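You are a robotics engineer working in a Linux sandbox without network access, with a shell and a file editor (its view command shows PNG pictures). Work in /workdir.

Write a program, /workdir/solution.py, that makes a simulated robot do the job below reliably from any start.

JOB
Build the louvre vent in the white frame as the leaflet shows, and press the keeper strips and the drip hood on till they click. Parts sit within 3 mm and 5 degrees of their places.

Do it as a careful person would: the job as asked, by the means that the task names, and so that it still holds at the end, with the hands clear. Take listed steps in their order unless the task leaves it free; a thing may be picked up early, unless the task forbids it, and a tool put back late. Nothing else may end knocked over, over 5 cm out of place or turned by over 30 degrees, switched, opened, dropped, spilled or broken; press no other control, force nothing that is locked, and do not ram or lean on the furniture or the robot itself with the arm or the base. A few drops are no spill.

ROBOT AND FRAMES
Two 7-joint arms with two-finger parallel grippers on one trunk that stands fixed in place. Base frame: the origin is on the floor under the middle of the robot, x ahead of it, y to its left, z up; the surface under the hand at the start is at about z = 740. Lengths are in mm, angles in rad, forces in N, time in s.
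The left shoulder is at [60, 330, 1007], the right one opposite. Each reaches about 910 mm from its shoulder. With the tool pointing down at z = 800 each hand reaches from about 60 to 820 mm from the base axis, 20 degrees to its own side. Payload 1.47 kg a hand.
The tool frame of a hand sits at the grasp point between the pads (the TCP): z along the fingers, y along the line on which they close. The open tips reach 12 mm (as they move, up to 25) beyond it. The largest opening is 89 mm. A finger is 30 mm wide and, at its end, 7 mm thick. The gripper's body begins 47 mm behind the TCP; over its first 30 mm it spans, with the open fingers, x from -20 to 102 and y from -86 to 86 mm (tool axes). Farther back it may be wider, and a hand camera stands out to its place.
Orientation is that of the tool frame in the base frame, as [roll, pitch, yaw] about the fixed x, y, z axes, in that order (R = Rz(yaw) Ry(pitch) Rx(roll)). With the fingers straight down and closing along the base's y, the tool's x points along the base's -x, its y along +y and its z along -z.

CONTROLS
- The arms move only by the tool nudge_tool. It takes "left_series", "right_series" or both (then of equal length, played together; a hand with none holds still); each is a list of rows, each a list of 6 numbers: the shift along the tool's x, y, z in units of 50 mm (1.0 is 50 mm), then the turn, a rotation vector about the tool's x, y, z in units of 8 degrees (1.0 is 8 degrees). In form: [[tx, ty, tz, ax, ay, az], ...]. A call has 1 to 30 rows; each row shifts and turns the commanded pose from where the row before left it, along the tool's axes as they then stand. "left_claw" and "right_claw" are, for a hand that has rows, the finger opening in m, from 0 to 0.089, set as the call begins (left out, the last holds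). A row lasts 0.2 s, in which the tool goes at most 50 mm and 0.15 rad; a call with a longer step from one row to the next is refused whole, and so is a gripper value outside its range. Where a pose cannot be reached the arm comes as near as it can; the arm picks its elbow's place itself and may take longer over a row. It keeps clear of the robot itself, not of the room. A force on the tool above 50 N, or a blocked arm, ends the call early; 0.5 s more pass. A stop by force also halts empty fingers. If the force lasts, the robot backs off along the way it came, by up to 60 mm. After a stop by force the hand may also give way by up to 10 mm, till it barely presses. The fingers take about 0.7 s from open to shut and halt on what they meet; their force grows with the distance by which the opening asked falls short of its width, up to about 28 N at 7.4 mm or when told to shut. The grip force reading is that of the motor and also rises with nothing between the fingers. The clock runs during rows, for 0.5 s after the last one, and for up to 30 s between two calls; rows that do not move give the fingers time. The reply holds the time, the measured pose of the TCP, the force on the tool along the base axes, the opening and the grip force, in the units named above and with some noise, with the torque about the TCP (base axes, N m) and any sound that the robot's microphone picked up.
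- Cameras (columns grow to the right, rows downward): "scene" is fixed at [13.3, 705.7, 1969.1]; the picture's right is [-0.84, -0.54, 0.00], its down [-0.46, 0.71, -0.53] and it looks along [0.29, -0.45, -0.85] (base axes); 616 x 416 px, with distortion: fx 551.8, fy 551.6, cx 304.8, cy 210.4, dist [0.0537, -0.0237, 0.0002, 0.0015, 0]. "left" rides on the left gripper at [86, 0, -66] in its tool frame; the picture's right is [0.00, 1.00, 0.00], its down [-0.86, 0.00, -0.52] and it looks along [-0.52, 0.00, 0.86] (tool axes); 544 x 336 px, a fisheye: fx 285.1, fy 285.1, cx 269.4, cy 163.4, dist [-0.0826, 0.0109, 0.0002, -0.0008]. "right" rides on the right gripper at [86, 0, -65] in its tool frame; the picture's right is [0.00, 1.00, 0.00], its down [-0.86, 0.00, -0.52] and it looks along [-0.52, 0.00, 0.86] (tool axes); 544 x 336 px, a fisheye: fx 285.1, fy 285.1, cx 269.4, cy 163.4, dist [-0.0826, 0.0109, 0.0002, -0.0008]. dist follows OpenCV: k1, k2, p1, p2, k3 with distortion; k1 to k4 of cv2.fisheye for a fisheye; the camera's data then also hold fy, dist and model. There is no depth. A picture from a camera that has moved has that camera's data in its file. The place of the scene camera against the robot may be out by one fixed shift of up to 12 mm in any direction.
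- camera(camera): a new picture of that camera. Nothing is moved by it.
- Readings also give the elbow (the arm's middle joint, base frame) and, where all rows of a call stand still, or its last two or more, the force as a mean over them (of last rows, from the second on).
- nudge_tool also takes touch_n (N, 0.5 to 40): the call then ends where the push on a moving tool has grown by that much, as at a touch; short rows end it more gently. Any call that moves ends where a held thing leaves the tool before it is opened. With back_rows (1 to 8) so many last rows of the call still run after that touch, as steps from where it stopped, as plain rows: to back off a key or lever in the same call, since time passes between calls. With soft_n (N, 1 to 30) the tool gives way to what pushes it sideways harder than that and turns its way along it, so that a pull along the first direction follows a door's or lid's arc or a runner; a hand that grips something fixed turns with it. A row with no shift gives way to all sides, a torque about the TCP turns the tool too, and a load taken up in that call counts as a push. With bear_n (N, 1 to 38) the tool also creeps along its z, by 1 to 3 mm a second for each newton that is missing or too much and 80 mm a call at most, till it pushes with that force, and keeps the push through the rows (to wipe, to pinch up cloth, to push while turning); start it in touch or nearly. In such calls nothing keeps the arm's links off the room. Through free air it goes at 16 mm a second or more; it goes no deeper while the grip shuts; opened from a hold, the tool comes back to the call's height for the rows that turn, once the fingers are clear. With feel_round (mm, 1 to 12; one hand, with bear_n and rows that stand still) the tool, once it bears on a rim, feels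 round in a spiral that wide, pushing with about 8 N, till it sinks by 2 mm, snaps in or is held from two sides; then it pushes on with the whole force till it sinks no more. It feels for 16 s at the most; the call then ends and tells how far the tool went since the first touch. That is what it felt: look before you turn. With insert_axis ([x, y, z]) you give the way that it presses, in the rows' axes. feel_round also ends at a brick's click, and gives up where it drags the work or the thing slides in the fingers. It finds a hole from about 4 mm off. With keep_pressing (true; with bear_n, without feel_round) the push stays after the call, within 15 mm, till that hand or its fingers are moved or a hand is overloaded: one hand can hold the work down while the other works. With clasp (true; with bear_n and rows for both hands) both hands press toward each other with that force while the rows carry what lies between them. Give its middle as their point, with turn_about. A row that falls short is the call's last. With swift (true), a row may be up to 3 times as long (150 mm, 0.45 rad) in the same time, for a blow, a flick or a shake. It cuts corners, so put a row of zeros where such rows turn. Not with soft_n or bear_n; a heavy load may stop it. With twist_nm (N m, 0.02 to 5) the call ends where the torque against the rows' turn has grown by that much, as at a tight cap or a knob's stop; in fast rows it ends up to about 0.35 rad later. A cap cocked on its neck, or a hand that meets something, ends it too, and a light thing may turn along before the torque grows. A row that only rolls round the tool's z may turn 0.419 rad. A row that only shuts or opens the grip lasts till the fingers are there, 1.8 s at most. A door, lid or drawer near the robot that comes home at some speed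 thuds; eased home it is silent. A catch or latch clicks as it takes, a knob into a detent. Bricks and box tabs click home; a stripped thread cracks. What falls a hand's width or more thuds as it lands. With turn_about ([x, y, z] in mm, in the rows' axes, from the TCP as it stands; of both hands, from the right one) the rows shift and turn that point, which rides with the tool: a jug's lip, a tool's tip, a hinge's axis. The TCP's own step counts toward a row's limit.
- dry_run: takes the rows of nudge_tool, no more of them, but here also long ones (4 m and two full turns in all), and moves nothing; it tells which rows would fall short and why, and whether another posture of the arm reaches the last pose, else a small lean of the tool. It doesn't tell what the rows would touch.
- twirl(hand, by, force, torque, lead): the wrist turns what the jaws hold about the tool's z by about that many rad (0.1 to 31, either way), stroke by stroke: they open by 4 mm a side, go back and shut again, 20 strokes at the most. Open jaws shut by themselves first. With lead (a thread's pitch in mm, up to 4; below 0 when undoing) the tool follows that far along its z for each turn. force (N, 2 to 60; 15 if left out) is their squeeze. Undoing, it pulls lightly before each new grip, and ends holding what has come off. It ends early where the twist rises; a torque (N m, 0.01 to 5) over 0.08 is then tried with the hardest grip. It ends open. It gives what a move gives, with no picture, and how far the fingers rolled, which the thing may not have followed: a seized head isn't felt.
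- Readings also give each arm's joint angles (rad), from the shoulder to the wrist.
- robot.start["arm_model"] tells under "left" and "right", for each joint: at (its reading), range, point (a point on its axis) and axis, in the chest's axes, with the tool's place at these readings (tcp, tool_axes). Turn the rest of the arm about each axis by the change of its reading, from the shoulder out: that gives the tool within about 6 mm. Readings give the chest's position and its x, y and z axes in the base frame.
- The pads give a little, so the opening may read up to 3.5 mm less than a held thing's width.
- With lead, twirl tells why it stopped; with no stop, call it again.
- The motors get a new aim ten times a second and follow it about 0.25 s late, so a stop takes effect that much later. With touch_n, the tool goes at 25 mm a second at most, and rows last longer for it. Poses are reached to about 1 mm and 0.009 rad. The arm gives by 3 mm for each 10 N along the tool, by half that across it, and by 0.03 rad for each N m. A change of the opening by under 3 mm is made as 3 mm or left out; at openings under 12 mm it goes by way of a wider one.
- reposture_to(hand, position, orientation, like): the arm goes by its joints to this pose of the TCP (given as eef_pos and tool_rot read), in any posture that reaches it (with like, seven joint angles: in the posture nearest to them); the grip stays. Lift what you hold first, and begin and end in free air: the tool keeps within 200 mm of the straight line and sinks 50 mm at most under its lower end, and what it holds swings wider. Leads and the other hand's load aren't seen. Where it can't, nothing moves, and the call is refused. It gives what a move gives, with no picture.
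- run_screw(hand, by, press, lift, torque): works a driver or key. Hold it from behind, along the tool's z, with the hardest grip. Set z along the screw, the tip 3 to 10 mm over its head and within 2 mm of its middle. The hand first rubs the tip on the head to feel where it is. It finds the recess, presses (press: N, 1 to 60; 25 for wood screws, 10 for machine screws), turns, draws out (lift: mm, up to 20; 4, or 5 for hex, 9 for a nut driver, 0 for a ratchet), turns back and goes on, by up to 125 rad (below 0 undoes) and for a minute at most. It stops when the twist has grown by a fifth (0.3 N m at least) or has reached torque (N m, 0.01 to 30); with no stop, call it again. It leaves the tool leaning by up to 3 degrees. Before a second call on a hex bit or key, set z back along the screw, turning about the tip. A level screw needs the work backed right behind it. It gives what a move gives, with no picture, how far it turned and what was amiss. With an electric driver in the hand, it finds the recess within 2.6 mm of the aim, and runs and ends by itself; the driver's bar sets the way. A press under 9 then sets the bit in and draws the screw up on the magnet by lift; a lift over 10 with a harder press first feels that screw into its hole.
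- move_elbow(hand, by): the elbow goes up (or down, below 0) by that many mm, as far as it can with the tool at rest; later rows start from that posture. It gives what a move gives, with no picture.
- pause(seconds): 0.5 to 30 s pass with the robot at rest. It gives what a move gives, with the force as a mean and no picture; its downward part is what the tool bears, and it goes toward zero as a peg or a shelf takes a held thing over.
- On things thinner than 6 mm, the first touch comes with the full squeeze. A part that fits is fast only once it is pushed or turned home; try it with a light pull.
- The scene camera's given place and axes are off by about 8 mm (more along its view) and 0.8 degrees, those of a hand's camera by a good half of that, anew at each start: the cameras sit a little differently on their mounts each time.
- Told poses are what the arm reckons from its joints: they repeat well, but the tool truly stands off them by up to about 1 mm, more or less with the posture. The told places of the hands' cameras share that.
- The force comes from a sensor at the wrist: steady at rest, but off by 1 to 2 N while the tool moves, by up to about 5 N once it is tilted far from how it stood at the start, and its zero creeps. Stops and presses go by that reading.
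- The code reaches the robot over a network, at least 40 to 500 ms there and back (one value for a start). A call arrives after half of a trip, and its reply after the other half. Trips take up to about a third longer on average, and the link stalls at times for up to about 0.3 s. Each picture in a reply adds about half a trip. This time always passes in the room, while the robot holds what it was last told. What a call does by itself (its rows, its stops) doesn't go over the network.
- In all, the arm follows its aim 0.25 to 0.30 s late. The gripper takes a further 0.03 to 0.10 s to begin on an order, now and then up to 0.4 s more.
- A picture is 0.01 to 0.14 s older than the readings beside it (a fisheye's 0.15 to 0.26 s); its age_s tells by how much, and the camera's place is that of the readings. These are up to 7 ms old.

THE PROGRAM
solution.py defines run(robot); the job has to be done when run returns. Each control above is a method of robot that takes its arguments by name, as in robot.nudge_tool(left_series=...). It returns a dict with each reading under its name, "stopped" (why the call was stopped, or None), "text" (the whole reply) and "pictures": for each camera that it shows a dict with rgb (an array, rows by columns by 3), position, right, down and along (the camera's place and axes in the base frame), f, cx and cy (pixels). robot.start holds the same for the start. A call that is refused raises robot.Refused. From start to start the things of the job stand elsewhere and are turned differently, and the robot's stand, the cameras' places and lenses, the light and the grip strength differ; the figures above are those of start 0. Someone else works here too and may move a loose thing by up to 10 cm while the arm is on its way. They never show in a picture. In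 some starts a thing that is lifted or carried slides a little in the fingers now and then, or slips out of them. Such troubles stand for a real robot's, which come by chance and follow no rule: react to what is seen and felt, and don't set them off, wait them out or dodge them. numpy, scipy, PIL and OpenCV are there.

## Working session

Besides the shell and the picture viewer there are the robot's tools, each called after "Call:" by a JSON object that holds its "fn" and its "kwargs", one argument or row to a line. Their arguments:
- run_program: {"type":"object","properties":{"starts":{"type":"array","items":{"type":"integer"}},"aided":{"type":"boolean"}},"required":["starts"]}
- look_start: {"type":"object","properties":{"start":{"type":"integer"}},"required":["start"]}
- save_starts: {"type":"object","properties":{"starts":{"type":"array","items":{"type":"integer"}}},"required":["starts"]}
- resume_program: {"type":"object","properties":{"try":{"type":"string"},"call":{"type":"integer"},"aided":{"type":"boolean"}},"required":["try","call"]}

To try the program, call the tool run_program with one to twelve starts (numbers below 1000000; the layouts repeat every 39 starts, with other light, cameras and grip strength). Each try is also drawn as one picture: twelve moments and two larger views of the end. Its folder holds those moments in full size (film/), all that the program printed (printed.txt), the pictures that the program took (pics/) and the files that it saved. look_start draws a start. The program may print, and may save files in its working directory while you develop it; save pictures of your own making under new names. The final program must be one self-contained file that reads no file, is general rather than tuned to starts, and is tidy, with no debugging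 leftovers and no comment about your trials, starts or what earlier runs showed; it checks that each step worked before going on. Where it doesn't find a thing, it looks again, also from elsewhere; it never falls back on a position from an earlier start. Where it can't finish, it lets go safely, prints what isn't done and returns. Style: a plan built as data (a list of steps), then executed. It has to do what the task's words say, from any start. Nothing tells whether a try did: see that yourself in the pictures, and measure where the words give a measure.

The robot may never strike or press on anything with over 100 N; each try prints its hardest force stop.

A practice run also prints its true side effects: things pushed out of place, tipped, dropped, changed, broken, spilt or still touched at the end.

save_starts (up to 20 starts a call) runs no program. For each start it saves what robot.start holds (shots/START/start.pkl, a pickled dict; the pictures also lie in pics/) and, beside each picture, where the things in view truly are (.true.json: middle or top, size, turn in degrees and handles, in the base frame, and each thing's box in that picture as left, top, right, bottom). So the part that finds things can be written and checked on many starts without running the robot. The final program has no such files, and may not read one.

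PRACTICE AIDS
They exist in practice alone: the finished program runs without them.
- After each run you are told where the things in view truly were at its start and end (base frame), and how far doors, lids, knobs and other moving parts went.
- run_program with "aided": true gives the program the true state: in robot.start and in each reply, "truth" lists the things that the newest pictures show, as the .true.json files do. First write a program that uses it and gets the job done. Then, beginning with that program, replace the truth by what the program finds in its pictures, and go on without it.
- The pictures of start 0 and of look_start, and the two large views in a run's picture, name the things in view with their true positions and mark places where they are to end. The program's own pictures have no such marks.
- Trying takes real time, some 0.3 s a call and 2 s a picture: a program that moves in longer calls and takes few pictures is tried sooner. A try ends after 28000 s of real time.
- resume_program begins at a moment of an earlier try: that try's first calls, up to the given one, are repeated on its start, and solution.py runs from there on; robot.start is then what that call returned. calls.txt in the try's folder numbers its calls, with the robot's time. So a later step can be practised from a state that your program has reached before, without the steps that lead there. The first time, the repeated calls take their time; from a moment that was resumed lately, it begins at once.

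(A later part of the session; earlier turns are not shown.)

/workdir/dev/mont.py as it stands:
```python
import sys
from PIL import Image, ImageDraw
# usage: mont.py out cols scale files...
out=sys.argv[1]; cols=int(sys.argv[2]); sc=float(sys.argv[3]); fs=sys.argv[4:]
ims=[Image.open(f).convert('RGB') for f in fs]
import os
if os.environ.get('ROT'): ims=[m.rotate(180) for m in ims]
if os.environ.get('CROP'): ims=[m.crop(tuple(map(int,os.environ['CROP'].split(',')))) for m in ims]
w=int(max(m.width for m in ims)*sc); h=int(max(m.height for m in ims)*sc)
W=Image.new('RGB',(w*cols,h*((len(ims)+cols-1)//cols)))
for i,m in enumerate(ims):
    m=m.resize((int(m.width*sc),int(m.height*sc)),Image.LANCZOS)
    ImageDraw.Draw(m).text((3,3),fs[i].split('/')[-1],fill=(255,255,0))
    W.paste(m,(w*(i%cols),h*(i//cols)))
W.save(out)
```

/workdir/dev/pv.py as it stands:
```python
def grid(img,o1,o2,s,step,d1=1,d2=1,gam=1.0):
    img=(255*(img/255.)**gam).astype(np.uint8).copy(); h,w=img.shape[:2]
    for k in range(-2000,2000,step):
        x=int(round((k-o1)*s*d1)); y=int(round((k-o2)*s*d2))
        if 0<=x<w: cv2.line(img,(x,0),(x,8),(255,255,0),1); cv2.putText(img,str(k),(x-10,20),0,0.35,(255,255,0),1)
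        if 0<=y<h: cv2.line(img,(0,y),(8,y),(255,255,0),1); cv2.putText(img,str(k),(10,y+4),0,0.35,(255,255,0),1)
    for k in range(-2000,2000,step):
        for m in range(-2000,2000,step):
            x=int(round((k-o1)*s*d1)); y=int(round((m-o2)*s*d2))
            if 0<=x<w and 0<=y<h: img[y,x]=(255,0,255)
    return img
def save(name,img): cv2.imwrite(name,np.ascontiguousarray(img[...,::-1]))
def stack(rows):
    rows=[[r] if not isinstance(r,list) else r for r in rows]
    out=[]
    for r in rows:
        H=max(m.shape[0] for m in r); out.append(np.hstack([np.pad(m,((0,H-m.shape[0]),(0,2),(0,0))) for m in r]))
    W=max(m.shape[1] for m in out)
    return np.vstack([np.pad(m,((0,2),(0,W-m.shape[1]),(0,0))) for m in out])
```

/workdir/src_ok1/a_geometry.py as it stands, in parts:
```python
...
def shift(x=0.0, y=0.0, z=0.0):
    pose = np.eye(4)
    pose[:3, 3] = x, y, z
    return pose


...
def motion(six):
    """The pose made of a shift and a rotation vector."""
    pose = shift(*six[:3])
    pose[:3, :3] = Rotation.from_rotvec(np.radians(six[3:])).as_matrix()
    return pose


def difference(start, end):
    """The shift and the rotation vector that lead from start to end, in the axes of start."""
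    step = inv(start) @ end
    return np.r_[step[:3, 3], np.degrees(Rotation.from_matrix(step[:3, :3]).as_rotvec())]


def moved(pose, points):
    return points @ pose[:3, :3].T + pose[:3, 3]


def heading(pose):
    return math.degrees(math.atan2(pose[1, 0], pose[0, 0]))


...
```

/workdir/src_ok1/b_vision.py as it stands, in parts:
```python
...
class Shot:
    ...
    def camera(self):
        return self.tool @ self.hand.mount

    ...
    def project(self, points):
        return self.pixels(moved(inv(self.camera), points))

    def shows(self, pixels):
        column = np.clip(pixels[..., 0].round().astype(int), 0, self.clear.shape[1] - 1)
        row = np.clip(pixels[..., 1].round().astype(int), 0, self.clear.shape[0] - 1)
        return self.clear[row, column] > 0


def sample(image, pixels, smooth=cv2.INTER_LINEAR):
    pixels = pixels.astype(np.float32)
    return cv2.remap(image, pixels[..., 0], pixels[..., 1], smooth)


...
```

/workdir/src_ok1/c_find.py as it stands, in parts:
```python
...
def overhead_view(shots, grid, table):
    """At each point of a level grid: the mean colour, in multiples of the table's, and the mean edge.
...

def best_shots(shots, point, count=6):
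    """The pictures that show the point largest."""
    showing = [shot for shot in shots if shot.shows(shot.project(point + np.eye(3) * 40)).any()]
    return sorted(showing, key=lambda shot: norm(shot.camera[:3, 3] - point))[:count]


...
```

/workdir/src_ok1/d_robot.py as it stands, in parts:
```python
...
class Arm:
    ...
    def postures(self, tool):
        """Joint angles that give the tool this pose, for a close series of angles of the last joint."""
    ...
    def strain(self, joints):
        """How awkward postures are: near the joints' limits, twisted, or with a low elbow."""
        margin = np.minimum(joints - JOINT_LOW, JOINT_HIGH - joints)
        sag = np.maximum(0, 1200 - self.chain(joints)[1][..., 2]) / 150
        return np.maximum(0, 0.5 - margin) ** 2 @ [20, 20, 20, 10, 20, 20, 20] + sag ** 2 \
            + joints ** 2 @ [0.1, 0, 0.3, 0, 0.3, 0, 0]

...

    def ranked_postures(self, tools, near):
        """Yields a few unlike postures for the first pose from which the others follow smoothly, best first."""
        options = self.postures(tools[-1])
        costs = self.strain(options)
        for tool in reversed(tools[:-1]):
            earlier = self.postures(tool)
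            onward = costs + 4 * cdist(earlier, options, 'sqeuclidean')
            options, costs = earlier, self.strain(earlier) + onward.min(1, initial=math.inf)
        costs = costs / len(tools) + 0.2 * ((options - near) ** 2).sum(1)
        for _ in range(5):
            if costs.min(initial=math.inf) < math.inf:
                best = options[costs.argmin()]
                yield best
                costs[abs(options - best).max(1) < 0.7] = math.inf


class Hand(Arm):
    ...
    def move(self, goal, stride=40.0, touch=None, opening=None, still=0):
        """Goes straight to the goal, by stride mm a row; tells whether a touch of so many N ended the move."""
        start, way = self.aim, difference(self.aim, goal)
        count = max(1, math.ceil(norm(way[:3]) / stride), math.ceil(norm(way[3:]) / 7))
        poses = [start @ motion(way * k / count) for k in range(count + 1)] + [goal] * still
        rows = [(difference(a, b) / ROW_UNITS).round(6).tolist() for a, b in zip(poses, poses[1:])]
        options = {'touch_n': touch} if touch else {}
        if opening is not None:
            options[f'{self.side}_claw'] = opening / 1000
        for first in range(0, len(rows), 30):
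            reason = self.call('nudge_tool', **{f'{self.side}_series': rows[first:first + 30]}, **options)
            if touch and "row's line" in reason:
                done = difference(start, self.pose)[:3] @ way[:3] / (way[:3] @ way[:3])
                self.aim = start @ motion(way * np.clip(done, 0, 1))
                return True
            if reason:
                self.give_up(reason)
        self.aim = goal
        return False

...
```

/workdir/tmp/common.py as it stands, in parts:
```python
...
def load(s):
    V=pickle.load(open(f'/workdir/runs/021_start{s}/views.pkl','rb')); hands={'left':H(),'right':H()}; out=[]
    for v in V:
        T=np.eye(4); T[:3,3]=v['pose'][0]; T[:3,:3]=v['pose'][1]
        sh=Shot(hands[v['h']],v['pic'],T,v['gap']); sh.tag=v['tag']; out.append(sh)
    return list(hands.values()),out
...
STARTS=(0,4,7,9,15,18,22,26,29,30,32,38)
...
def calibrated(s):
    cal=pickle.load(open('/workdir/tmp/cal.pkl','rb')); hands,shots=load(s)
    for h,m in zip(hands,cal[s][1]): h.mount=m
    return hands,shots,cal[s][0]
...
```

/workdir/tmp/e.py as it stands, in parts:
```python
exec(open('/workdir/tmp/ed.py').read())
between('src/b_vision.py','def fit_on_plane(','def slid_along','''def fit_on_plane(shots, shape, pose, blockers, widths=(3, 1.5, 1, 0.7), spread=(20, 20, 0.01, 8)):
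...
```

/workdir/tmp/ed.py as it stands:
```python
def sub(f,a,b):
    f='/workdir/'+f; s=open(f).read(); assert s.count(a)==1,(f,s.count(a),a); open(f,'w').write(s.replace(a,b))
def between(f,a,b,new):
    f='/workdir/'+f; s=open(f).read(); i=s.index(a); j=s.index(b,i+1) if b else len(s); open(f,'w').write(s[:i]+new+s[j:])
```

```bash
cd /workdir && cat dev/dbg.py dev/err.py tmp/common.py tmp/p1.py tmp/p2.py; ls runs | tail -30; ls tmp
```

```text
# ---- debugging suffix
import pickle, time, traceback
np.set_printoptions(precision=2, suppress=True, linewidth=200)
LOG = open('log.txt', 'w', buffering=1); REC = []; CTX = {'tag': '', 'n': 0, 'b': None}
def log(*a): print('%3d' % CTX['n'], *a, file=LOG)
def wrap(owner, name, after=None, before=None):
    raw = owner.__dict__[name] if isinstance(owner, type) else owner[name]
    static = isinstance(raw, staticmethod); f = raw.__func__ if static else raw
    def g(*a, **k):
        old = CTX['tag']; CTX['tag'] = name if name not in ('call', 'shoot', 'feel', 'move', 'swing_to') else old
        if before: before(*a, **k)
        t = time.process_time()
        try: r = f(*a, **k)
        except Trouble as e:
            if not getattr(e, 'seen', 0): log('   TROUBLE in', name, e); e.seen = 1
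            raise
        finally: CTX['tag'] = old
        CTX['dt'] = time.process_time() - t
        if after: after(r, *a, **k)
        return r
    if isinstance(owner, type): setattr(owner, name, staticmethod(g) if static else g)
    else: owner[name] = g
def P(p): return '(%.1f %.1f %.1f|%.1f)' % (*p[:3, 3], heading(p))
def _call(r, h, control, **k):
    CTX['n'] += 1
    for l in h.readings['text'].split('\n'):
        if 'heard' in l: log('   ', l, 'F', h.reading('ft_force'))
    if r and "row's line" not in r: log('    STOP', r)
wrap(Hand, 'call', _call)
def _shoot(s, h):
    CTX['n'] += 1; b = CTX['b']
    REC.append(dict(side=h.side, tool=s.tool, gap=h.gap, mount=h.mount, cal=h.calibrated, tag=CTX['tag'], n=CTX['n'],
                    pic=dict(rgb=s.rgb.astype(np.uint8), f=s.focal[0], fy=s.focal[1], cx=s.centre[0], cy=s.centre[1], dist=list(s.lens[3::-1])),
                    load=h.load and (h.load.kind.name, h.load.pose), fixed=[(t.kind.name, t.pose) for t in b.fixed], loose=[(t.kind.name, t.pose) for t in b.loose], focus=CTX.get('focus')))
wrap(Hand, 'shoot', _shoot)
_fit = fit_edges
def fit_edges(*a, **k):
    r = _fit(*a, **k); CTX['fits'] = (CTX.get('fits', []) + [r])[-12:]; return r
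def focus(part): CTX['focus'] = (part.kind.name, part.pose)
wrap(Builder, '__init__', lambda r, b, robot: CTX.update(b=b))
wrap(globals(), 'calibrate', lambda r, *a: log('calibrate', P(r[0]), 'sup %.2f' % r[1].support, r[1].values))
wrap(globals(), 'search', lambda r, kind, n, shots, *a: log('search', kind.name, len(shots), '%.1fs' % CTX['dt'], ' '.join('%.2f%s' % (t.merit, P(t.pose)) for t in r[:n + 1])))
wrap(Builder, 'attempt', None, lambda b, step: log('==', step.task, 't', b.hands[0].readings['time_s']))
def G(g):
    z = g.tool[:3, 2]; return 'grasp(%.0f %.0f %.0f|lean %.0f %.0f|yaw %.0f)' % (*g.tool[:3, 3], math.degrees(math.asin(-z[0])), math.degrees(math.asin(-z[1])), heading(g.tool))
wrap(Builder, 'plan_carry', lambda c, b, part, step: log(' plan', P(part.pose), c.hand.side, G(c.grasp), 'RELAY ' + P(c.spot) if c.spot is not None else '', '%.1fs' % CTX['dt']))
wrap(Builder, 'look_over', None, lambda b, part, c: focus(part))
wrap(Builder, 'confirm', lambda r, b, part, s: log(' confirm', r, difference(CTX['focus'][1], part.pose)[[0, 1, 2, 5]], 'sup %.2f %.2f' % (CTX['fits'][-2].support, CTX['fits'][-1].support), CTX['fits'][-1].count))
wrap(Builder, 'pick_up', lambda r, b, part, h, g: log(' picked gap', h.gap, 'grip', h.reading('grip_force')))
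wrap(Builder, 'measure', lambda r, b, h: log(' measure', *(['load', difference(inv(b.in_hand[2].tool), h.load.pose), 'sup', np.array([f.support for f in CTX['fits'][-4:-1]])] if h.load.kind in PLAY_IN_HAND else []), 'frame', CTX['fits'][-1].values[[0, 1, 2, 5]], 'sup %.2f' % CTX['fits'][-1].support, 'gap', h.gap))
def _feel(r, h):
    CTX['feels'] = (CTX.get('feels', []) + [r])[-8:]
    if CTX['tag'] == 'lead_in':
        if CTX.get('free') is None: CTX['free'] = r; return
        ax = CTX['way'][0][:3, :3]; d = (r - CTX['free']) @ ax
        log('   at', difference(CTX['way'][-1], h.pose @ h.load.pose)[:3], 'F', d[0], 'M', d[1].round())
wrap(Hand, 'feel', _feel)
wrap(Builder, 'lead_in', lambda r, b, h, way, step: log(' lead_in ->', r, difference(way[-1], h.pose @ h.load.pose)[:3], 'F', h.reading('ft_force')), lambda b, h, way, step: CTX.update(free=None, way=way))
wrap(Builder, 'descend')
wrap(Builder, 'stroke', lambda r, b, part, s, e, f: log('  stroke', f, 'N short %.1f' % r, difference(part.pose, e)[:3]))
for _n in ('set_down', 'let_go', 'build_in', 'approach'): wrap(Builder, _n)
_routes = Bench.routes
def routes(self, hand, start, end):
    for i, r in enumerate(_routes(self, hand, start, end)):
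        CTX['detour'] = i; CTX['tries'] = CTX.get('tries', 0) + 1
        yield r
Bench.routes = routes
wrap(Bench, 'swing_to', lambda r, b, h, p: CTX['tries'] > 2 and log('    route', CTX['tries'], 'detour', CTX['detour'], h.joints), lambda b, h, p: CTX.update(tries=0))
_swing = Hand.swing
def swing(self, joints):
    try: _swing(self, joints)
    except self.robot.Refused as e: log('    REFUSED', self.side, self.joints, '->', joints, e); raise
    if abs(self.joints - joints).max() > 0.1: log('    other posture', joints, self.joints)
Hand.swing = swing
_run = run
def run(robot):
    t = time.time()
    try: _run(robot)
    except Exception: traceback.print_exc(file=LOG); raise
    finally:
        log('end: cpu %.0f wall %.0f' % (time.process_time(), time.time() - t)); pickle.dump(REC, open('rec.pkl', 'wb'))
_measure = Builder.measure; _ERR = {'n': 0}
def measure(self, hand):
    pose = _measure(self, hand)
    if hand.load.kind is SLAT:
        _ERR['n'] += 1
        return pose @ shift(y={2: 2.5, 4: -2.5, 5: 4, 7: -2.5}.get(_ERR['n'], 0))
    return pose
Builder.measure = measure
import pickle,glob,time,sys,os
for f in sorted(glob.glob('/workdir/src/[abc]_*.py')): exec(compile(open(f).read(),f,'exec'))
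exec(open('/workdir/dev/pv.py').read())
np.set_printoptions(precision=2,suppress=True,linewidth=170)
lay=pickle.load(open('/workdir/tmp/lay.pkl','rb'))
M0=np.eye(4); M0[:3,:3]=np.array([[0,1,0],[-0.8566,0,-0.5159],[-0.5159,0,0.8566]]).T; M0[:3,3]=86.5,0,-66.4
class H:
    def __init__(s): s.mount=M0.copy(); s.calibrated=False
def load(s):
    V=pickle.load(open(f'/workdir/runs/021_start{s}/views.pkl','rb')); hands={'left':H(),'right':H()}; out=[]
    for v in V:
        T=np.eye(4); T[:3,3]=v['pose'][0]; T[:3,:3]=v['pose'][1]
        sh=Shot(hands[v['h']],v['pic'],T,v['gap']); sh.tag=v['tag']; out.append(sh)
    return list(hands.values()),out
def true_frame(s):
    S=[t['centre'] for t in lay[s%39] if t['name']=='louvre slat']; return shift(np.median([s[0] for s in S])+44,np.median([s[1] for s in S])-270,740)
STARTS=(0,4,7,9,15,18,22,26,29,30,32,38)
def truth(s,kind):
    nm={'screen':'insect screen','comb':'black slat comb','slat':'louvre slat','keeper strip':'white keeper strip','drip hood':'drip hood','leaflet':'leaflet'}
    if kind is FRAME: return [true_frame(s)@shift(1)]
    T=lay[s%39]
    if kind is LEAFLET: T=[t for t in pickle.load(open(f'/workdir/runs/021_start{s}/things.pkl','rb')) if t['name']=='leaflet' and -200<t['centre'][1]<400]
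    out=[]
    for t in T:
        if t['name']==nm[kind.name]:
            P=shift(*t['centre'][:2],t['foot_top_z'][0])@turn('z',t['yaw']+(90 if kind in(SCREEN,COMB,KEEPER) else 0))
            out.append(P@shift(0,-96.5) if kind is LEAFLET else P)
    return out
def err(s,kind,P):
    best=None
    for T in truth(s,kind):
        for f in ((0,180) if kind in (SCREEN,SLAT,KEEPER) else (0,)):
            d=difference(T@turn('z',f),P)[[0,1,2,5]]
            if best is None or norm(d)<norm(best): best=d
    return best if best is not None else np.full(4,999.)
def calibrated(s):
    cal=pickle.load(open('/workdir/tmp/cal.pkl','rb')); hands,shots=load(s)
    for h,m in zip(hands,cal[s][1]): h.mount=m
    return hands,shots,cal[s][0]
AREA=(240,1080,-640,700)
def draw(sh,things,sc=1.5,gam=0.8):
    im=cv2.resize((255*(sh.rgb/255)**gam).astype(np.uint8),None,fx=sc,fy=sc,interpolation=cv2.INTER_CUBIC)
    for t in things:
        idx,px,n=visible_edges(sh,t.kind.shape,inv(sh.camera)@t.pose,())
        for p in px: cv2.circle(im,tuple(np.round(((p+.5)*sc-.5)*8).astype(int)),6,(255,0,255),-1,cv2.LINE_AA,3)
    return np.ascontiguousarray(im[::-1,::-1])
KINDS={k.name:k for k in (FRAME,LEAFLET,SCREEN,COMB,SLAT,KEEPER,HOOD)}
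def rec(run,tags=None):
    out=[]
    for r in pickle.load(open(glob.glob(f'/workdir/runs/{int(run):03d}_*/rec.pkl')[0] if str(run).isdigit() else f'/workdir/runs/{run}/rec.pkl','rb')):
        if tags and r['tag'] not in tags: continue
        h=H(); h.mount=r['mount']; h.calibrated=r['cal']; h.side=r['side']
        sh=Shot(h,r['pic'],r['tool'],r['gap']); sh.tag=r['tag']; sh.n=r['n']; sh.gap=r['gap']
        sh.load=r['load'] and Thing(KINDS[r['load'][0]],r['load'][1]); sh.focus=r['focus'] and Thing(KINDS[r['focus'][0]],r['focus'][1])
        sh.fixed=[Thing(KINDS[n],p) for n,p in r['fixed']]; sh.loose=[Thing(KINDS[n],p) for n,p in r['loose']]
        out.append(sh)
    return out
exec(open('/workdir/tmp/common.py').read().replace('[abc]_','[a-g]_'))
class R:
    start=pickle.load(open('/workdir/shots/0/start.pkl','rb')) if os.path.exists('/workdir/shots/0/start.pkl') else None
def G(g):
    z = g.tool[:3, 2]; return '(%.0f,%.0f|%.0f,%.0f)' % (g.tool[0, 3], g.tool[2,3], math.degrees(math.asin(-z[0])), math.degrees(math.asin(-z[1])))
for s in (map(int,sys.argv[1:]) if len(sys.argv)>1 else range(39)):
    b=Builder(R); F=truth(s,FRAME)[0]; b.frame=Thing(FRAME,F); b.fixed=[b.frame]
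    L=[t for t in lay[s] if t['name']=='leaflet']
    if L: b.fixed.append(Thing(LEAFLET,shift(*L[0]['centre'][:2],740)@turn('z',L[0]['yaw'])@shift(0,-96.5)))
    for k in (SCREEN,COMB,KEEPER,HOOD,SLAT): b.loose+=[Thing(k,p) for p in truth(s,k)]
    b.racks=[Thing(RACKS[p.kind],p.pose@shift(z=740-p.pose[2,3])) for p in b.loose if p.pose[2,3]>742]
    out=[]; t=time.time()
    for st in PLAN:
        part=[p for p in b.loose if p.kind is st.kind][0]; o=st.kind.name[0]
        try:
            for i in range(3):
                c=b.plan_carry(part,st); o+=c.hand.side[0].upper()+G(c.grasp)
                if c.spot is None: break
                part.pose=c.spot; o+='>'
        except Trouble as e: o+=' FAIL'
        b.loose.remove(part); part.pose=F@st.seat; b.fixed.append(part)
        if st.kind is not SLAT or st.way[1]!=13 or '|0,0' not in o.replace('-0','0') or '>' in o: out.append(o.replace('-0,','0,').replace('-0)','0)'))
    print(s,'%.0fs'%(time.time()-t),' '.join(out),flush=True)
src=open('/workdir/tmp/p1.py').read()
exec(src.split('for s in (map')[0])
def setup(s):
    b=Builder(R); F=truth(s,FRAME)[0]; b.frame=Thing(FRAME,F); b.fixed=[b.frame]
    L=[t for t in lay[s] if t['name']=='leaflet']
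    if L: b.fixed.append(Thing(LEAFLET,shift(*L[0]['centre'][:2],740)@turn('z',L[0]['yaw'])@shift(0,-96.5)))
    for k in (SCREEN,COMB,KEEPER,HOOD,SLAT): b.loose+=[Thing(k,p) for p in truth(s,k)]
    b.racks=[Thing(RACKS[p.kind],p.pose@shift(z=740-p.pose[2,3])) for p in b.loose if p.pose[2,3]>742]
    return b,F
if __name__=='__main__' and len(sys.argv)==1:
  b,F=setup(1)
  for k in (0,1,2):
    for tip in (20,24):
        g=list(pinches(3,12,(tip,),(12,),(0,)))[0]
        print(k,tip,[ (h,round(float(clearance(hand_shape(12),F@slot(k)@shift(z=h)@g.tool,b.fixed)),1)) for h in (0,4,8,13,22,24,26,28)])
  for s in (32,38):
    b,F=setup(s); hood=[p for p in b.loose if p.kind is HOOD][0]; b.loose=[hood]
    print(s,'picks',[(h.side,G(g),round(c,1)) for (h,g),c in b.holds(hood,[hood.pose]).items()])
    print(s,'ends',[(h.side,G(g),round(c,1)) for (h,g),c in b.holds(hood,b.way_in(PLAN[-1],np.eye(4),F)).items()])
    for g in GRASPS[HOOD][:2]:
        for h in b.hands: print(h.side,G(g),h.course(F@PLAN[-1].seat@g.tool))
016_start1
017_start1
018_start1
018_start6
019_start1
019_start6
020_start1
020_start3
020_start5
020_start8
021_start0
021_start15
021_start18
021_start22
021_start26
021_start29
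021_start30
021_start32
021_start38
021_start4
021_start7
021_start9
022_start1
023_start8
024_start1
025_start1
026_start1
027_start1
028_start2
029_start1
a.png
a.py
b.png
c.png
c1.py
c2.py
c3.py
cal.pkl
common.py
e.py
ed.py
f1.pkl
f2.pkl
f3.pkl
f4.pkl
h1.py
i1.py
i2.py
i3.py
i4.py
k.py
lay.pkl
lst.py
mklay.py
o1.txt
o2.txt
p1.py
p2.py
p3.py
p4.py
t1.py
t2.py
t3.py
t4.py
t5.py
t6.py
t7.py
v1.py
v2.py
v3.py
v4.py
v5.py
```

View /workdir/start0/pics/000_scene.png

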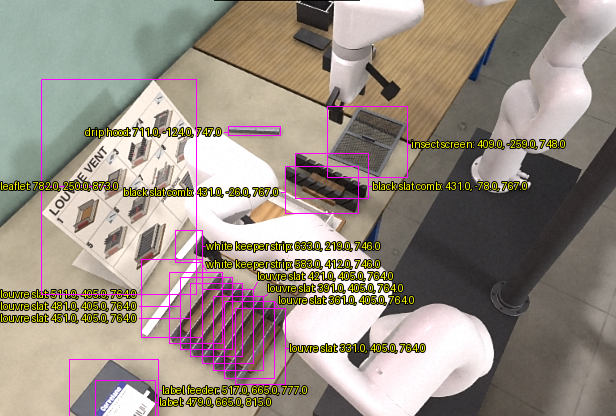

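```bash
cd /workdir && ls shots | sort -n | tr '\n' ' '; python3 dev/mont.py tmp/a.png 4 0.62 $(for s in 1 2 3 4 5 6 7 8 15 18 32 38; do ls shots/$s/pics/*scene.png; done)
```

```text
0 1 2 3 4 5 6 7 8 9 10 11 12 13 14 15 16 17 18 19 20 21 22 23 24 25 26 27 28 29 30 31 32 33 34 35 36 37 38 39 
```

View /workdir/tmp/a.png

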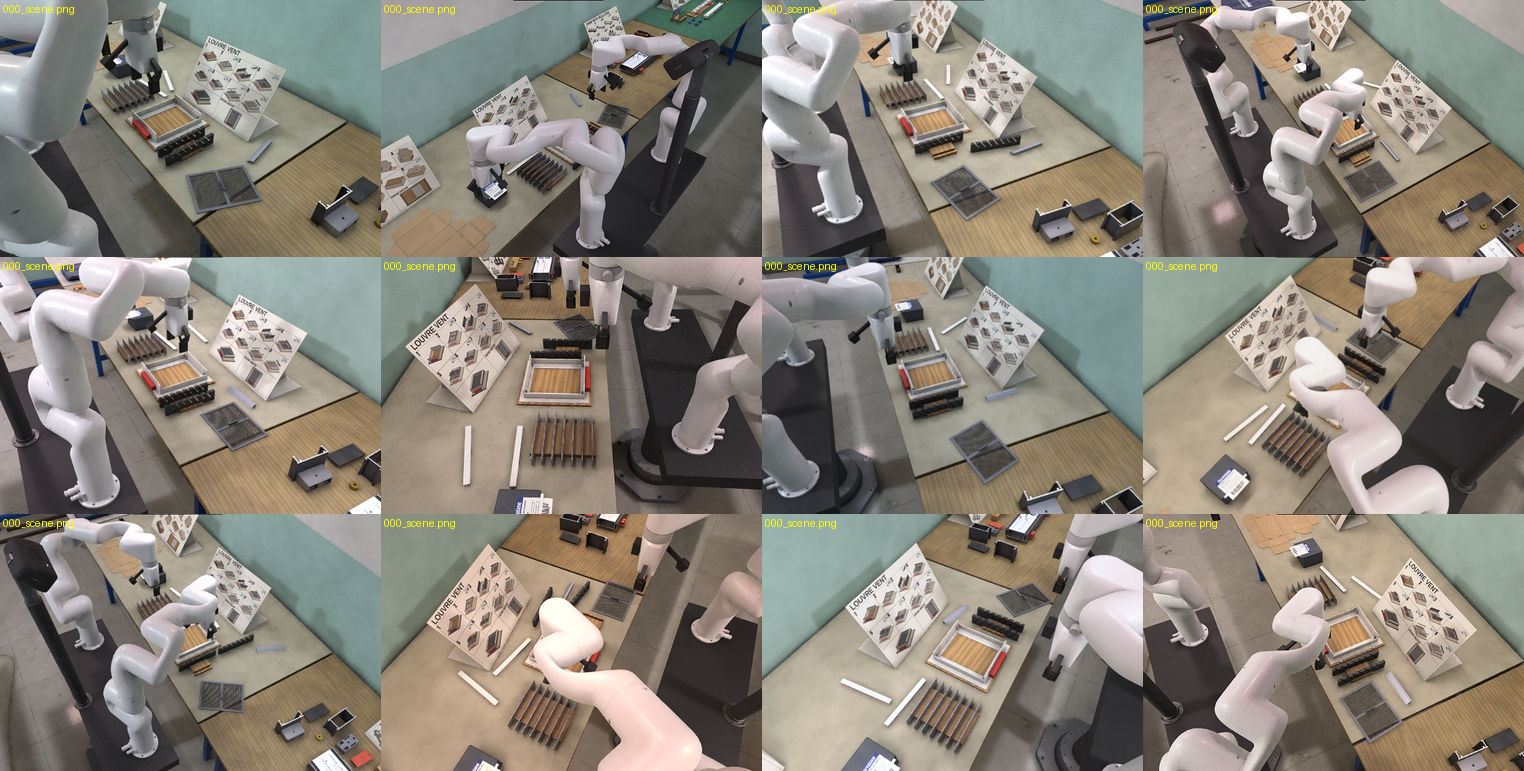

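```bash
cd /workdir && export OMP_NUM_THREADS=1 && cat > tmp/e1.py <<'E'
exec(open('/workdir/tmp/common.py').read())
ims=[]
for s in STARTS:
    hands,shots,F=calibrated(s)
    g=np.stack(np.meshgrid(np.arange(-330,-100,1.0),np.arange(-520,-120,1.0),[0]),-1)[:,:,0]
    near=best_shots(shots,moved(F,np.array([-215,-300,0.])),2)
    row=[]
    for sh in near[:1]:
        px=sh.project(moved(F,g)); im=sample(sh.rgb,px)*sh.shows(px)[...,None]
        im=im.astype(np.uint8); im[::20,115]=(255,0,255); im[220,::10]=(255,255,0)
        ims.append(im)
    print(s,F[:3,3],heading(F),near[0].camera[:3,3]-F[:3,3])
save('tmp/a.png',stack([ims[:6],ims[6:]]))
E
python3 tmp/e1.py; python3 - <<'E'
import pickle,numpy as np
lay=pickle.load(open('/workdir/tmp/lay.pkl','rb'))
for s in range(39):
    S=[t['centre'] for t in lay[s] if t['name']=='louvre slat']; fx,fy=np.median([a[0] for a in S])+44,np.median([a[1] for a in S])-270
    h=[t for t in lay[s] if t['name']=='drip hood']
    print(s,(round(fx),round(fy)),[(round(t['centre'][0]-fx),round(t['centre'][1]-fy),round(t['yaw'])) for t in h],end=' | ')
E
```

```text
0 [465.79 135.04 739.39] 0.0351485808564837 [ -38.28 -234.47  411.02]
4 [516.04  34.98 740.13] -0.010263885565358984 [ -85.08 -408.89  397.3 ]
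7 [615.94 -14.99 740.48] 0.006285634679667345 [-181.34 -363.01  401.08]
9 [515.09 -15.22 740.89] -0.050672528872166715 [ -86.33 -365.26  401.56]
15 [515.76  84.38 739.71] -0.047027989510695256 [ -84.46 -185.49  406.15]
18 [565.8   35.   740.01] -0.023268615168340254 [-130.62 -419.73  405.24]
22 [566.33 135.08 739.11] -0.0718482759228034 [-137.64 -230.37  397.75]
26 [466.53 -65.61 739.41] -0.13036522634970257 [ -33.78 -317.24  400.66]
29 [566.26 -64.23 739.82] 0.10587211786933162 [-134.08 -319.1   395.32]
30 [615.58 -65.61 740.06] -0.020177032422582952 [-185.12 -312.48  402.44]
32 [665.97 134.05 740.33] -0.1764650014198429 [-238.41 -234.2   401.71]
38 [666.25  34.23 740.22] -0.016681158171245433 [-238.52 -416.75  400.76]
0 (465, 135) [(246, -259, -152)] | 1 (565, 135) [(181, -357, 14)] | 2 (515, -65) [(232, -340, -26)] | 3 (515, -15) [(286, -318, 2)] | 4 (515, 35) [(130, -229, -91)] | 5 (515, 85) [(174, -257, 95)] | 6 (515, 85) [(199, -364, 141)] | 7 (615, -15) [(252, -223, 179)] | 8 (515, -15) [(266, -310, -2)] | 9 (515, -15) [(289, -306, -141)] | 10 (515, -15) [(154, -267, -74)] | 11 (465, 85) [(212, -361, -152)] | 12 (565, 35) [(181, -236, -84)] | 13 (515, -65) [(242, -291, 115)] | 14 (465, 135) [(167, -162, -114)] | 15 (515, 85) [(349, -271, 159)] | 16 (615, 85) [(157, -240, -143)] | 17 (565, 35) [(173, -290, 100)] | 18 (565, 35) [(141, -297, -86)] | 19 (615, 35) [(237, -326, -157)] | 20 (565, -15) [(274, -317, 18)] | 21 (465, 35) [(193, -336, -70)] | 22 (565, 135) [(191, -93, 79)] | 23 (565, -15) [(199, -317, 29)] | 24 (465, 35) [(235, -275, 7)] | 25 (515, -15) [(128, -238, -109)] | 26 (465, -65) [(259, -319, -14)] | 27 (565, 35) [(217, -356, -13)] | 28 (515, 35) [(194, -275, -126)] | 29 (565, -65) [(139, -162, 60)] | 30 (615, -65) [(132, -319, 109)] | 31 (515, 85) [(238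, -296, -166)] | 32 (665, 135) [(153, -164, 75)] | 33 (615, -15) [(111, -253, -89)] | 34 (615, -65) [(118, -305, -6)] | 35 (615, -15) [(182, -218, 20)] | 36 (465, 35) [(220, -321, 151)] | 37 (515, -15) [(177, -223, 59)] | 38 (665, 35) [(73, -328, 92)] | 
```

View /workdir/tmp/a.png

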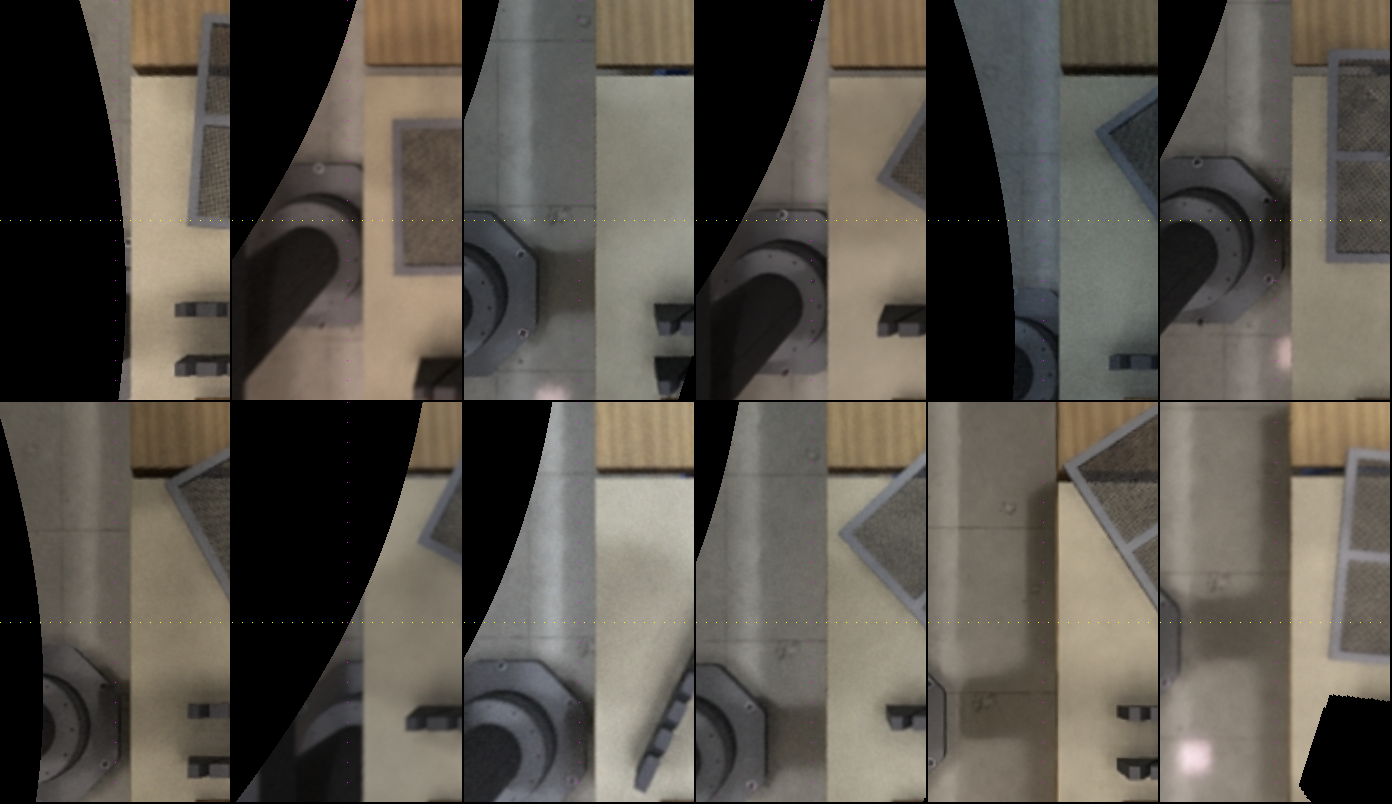

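```bash
cd /workdir && cat tmp/ed.py && cat > tmp/x.py <<'E'
exec(open('/workdir/tmp/ed.py').read())
A,B,C,D,E,F,G=[f'/workdir/src/{n}.py' for n in 'a_geometry b_vision c_find d_robot e_plan f_bench g_job'.split()]
sub(A,'''def moved(pose, points):''','''def between(start, end, stride, degrees):
    """Poses from start to end, both included, so many mm and degrees apart at the most."""
    way = difference(start, end)
    count = max(1, math.ceil(norm(way[:3]) / stride), math.ceil(norm(way[3:]) / degrees))
    return [start @ motion(way * k / count) for k in range(count + 1)]


def moved(pose, points):''')
sub(C,'''def best_shots(''','''def table_edge(shots, frame):
    """The pose of the table's near edge: the frame's pose, drawn back to the longest straight edge there."""
    steps = np.arange(-400, -145, 1.5)
    grid = moved(frame, np.stack(np.meshgrid(steps, np.arange(-400, 400, 1.5), [0]), -1)[:, :, 0])
    strength = overhead_view(shots, grid, frame[2, 3])[1].real.mean(0)
    return frame @ shift(steps[np.convolve(strength, (1, 2, 3, 2, 1), 'same').argmax()])


def best_shots(''')
between(D,'    def ranked_postures(','        for _ in range(5):','''    def follow(self, tools):
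        """The postures for the first pose, and for each the mean cost of going on through the others."""
        options = self.postures(tools[-1])
        costs = self.strain(options)
        for tool in reversed(tools[:-1]):
            earlier = self.postures(tool)
            onward = costs + 4 * cdist(earlier, options, 'sqeuclidean')
            options, costs = earlier, self.strain(earlier) + onward.min(1, initial=math.inf)
        return options, costs / len(tools)

    def ranked_postures(self, tools, near):
        """Yields a few unlike postures for the first pose from which the others follow smoothly, best first."""
        options, costs = self.follow(tools)
        costs = costs + 0.2 * ((options - near) ** 2).sum(1)
''')
sub(D,'''        count = max(1, math.ceil(norm(way[:3]) / stride), math.ceil(norm(way[3:]) / 7))
        poses = [start @ motion(way * k / count) for k in range(count + 1)] + [goal] * still
''','''        poses = between(start, goal, stride, 7) + [goal] * still
''')
E
python3 tmp/x.py; sed -n '/def follow/,/^class Hand/p' src/d_robot.py
```

```text
def sub(f,a,b):
    f='/workdir/'+f; s=open(f).read(); assert s.count(a)==1,(f,s.count(a),a); open(f,'w').write(s.replace(a,b))
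def between(f,a,b,new):
    f='/workdir/'+f; s=open(f).read(); i=s.index(a); j=s.index(b,i+1) if b else len(s); open(f,'w').write(s[:i]+new+s[j:])Traceback (most recent call last):
  File "/workdir/tmp/x.py", line 3, in <module>
    sub(A,'''def moved(pose, points):''','''def between(start, end, stride, degrees):
    ~~~^^^^^^^^^^^^^^^^^^^^^^^^^^^^^^^^^^^^^^^^^^^^^^^^^^^^^^^^^^^^^^^^^^^^^^^^^^^^^^
        """Poses from start to end, both included, so many mm and degrees apart at the most."""
        ^^^^^^^^^^^^^^^^^^^^^^^^^^^^^^^^^^^^^^^^^^^^^^^^^^^^^^^^^^^^^^^^^^^^^^^^^^^^^^^^^^^^^^^
    ...<4 lines>...
    
    
    def moved(pose, points):''')
    ^^^^^^^^^^^^^^^^^^^^^^^^^^^^
  File "<string>", line 2, in sub
FileNotFoundError: [Errno 2] No such file or directory: '/workdir//workdir/src/a_geometry.py'
```

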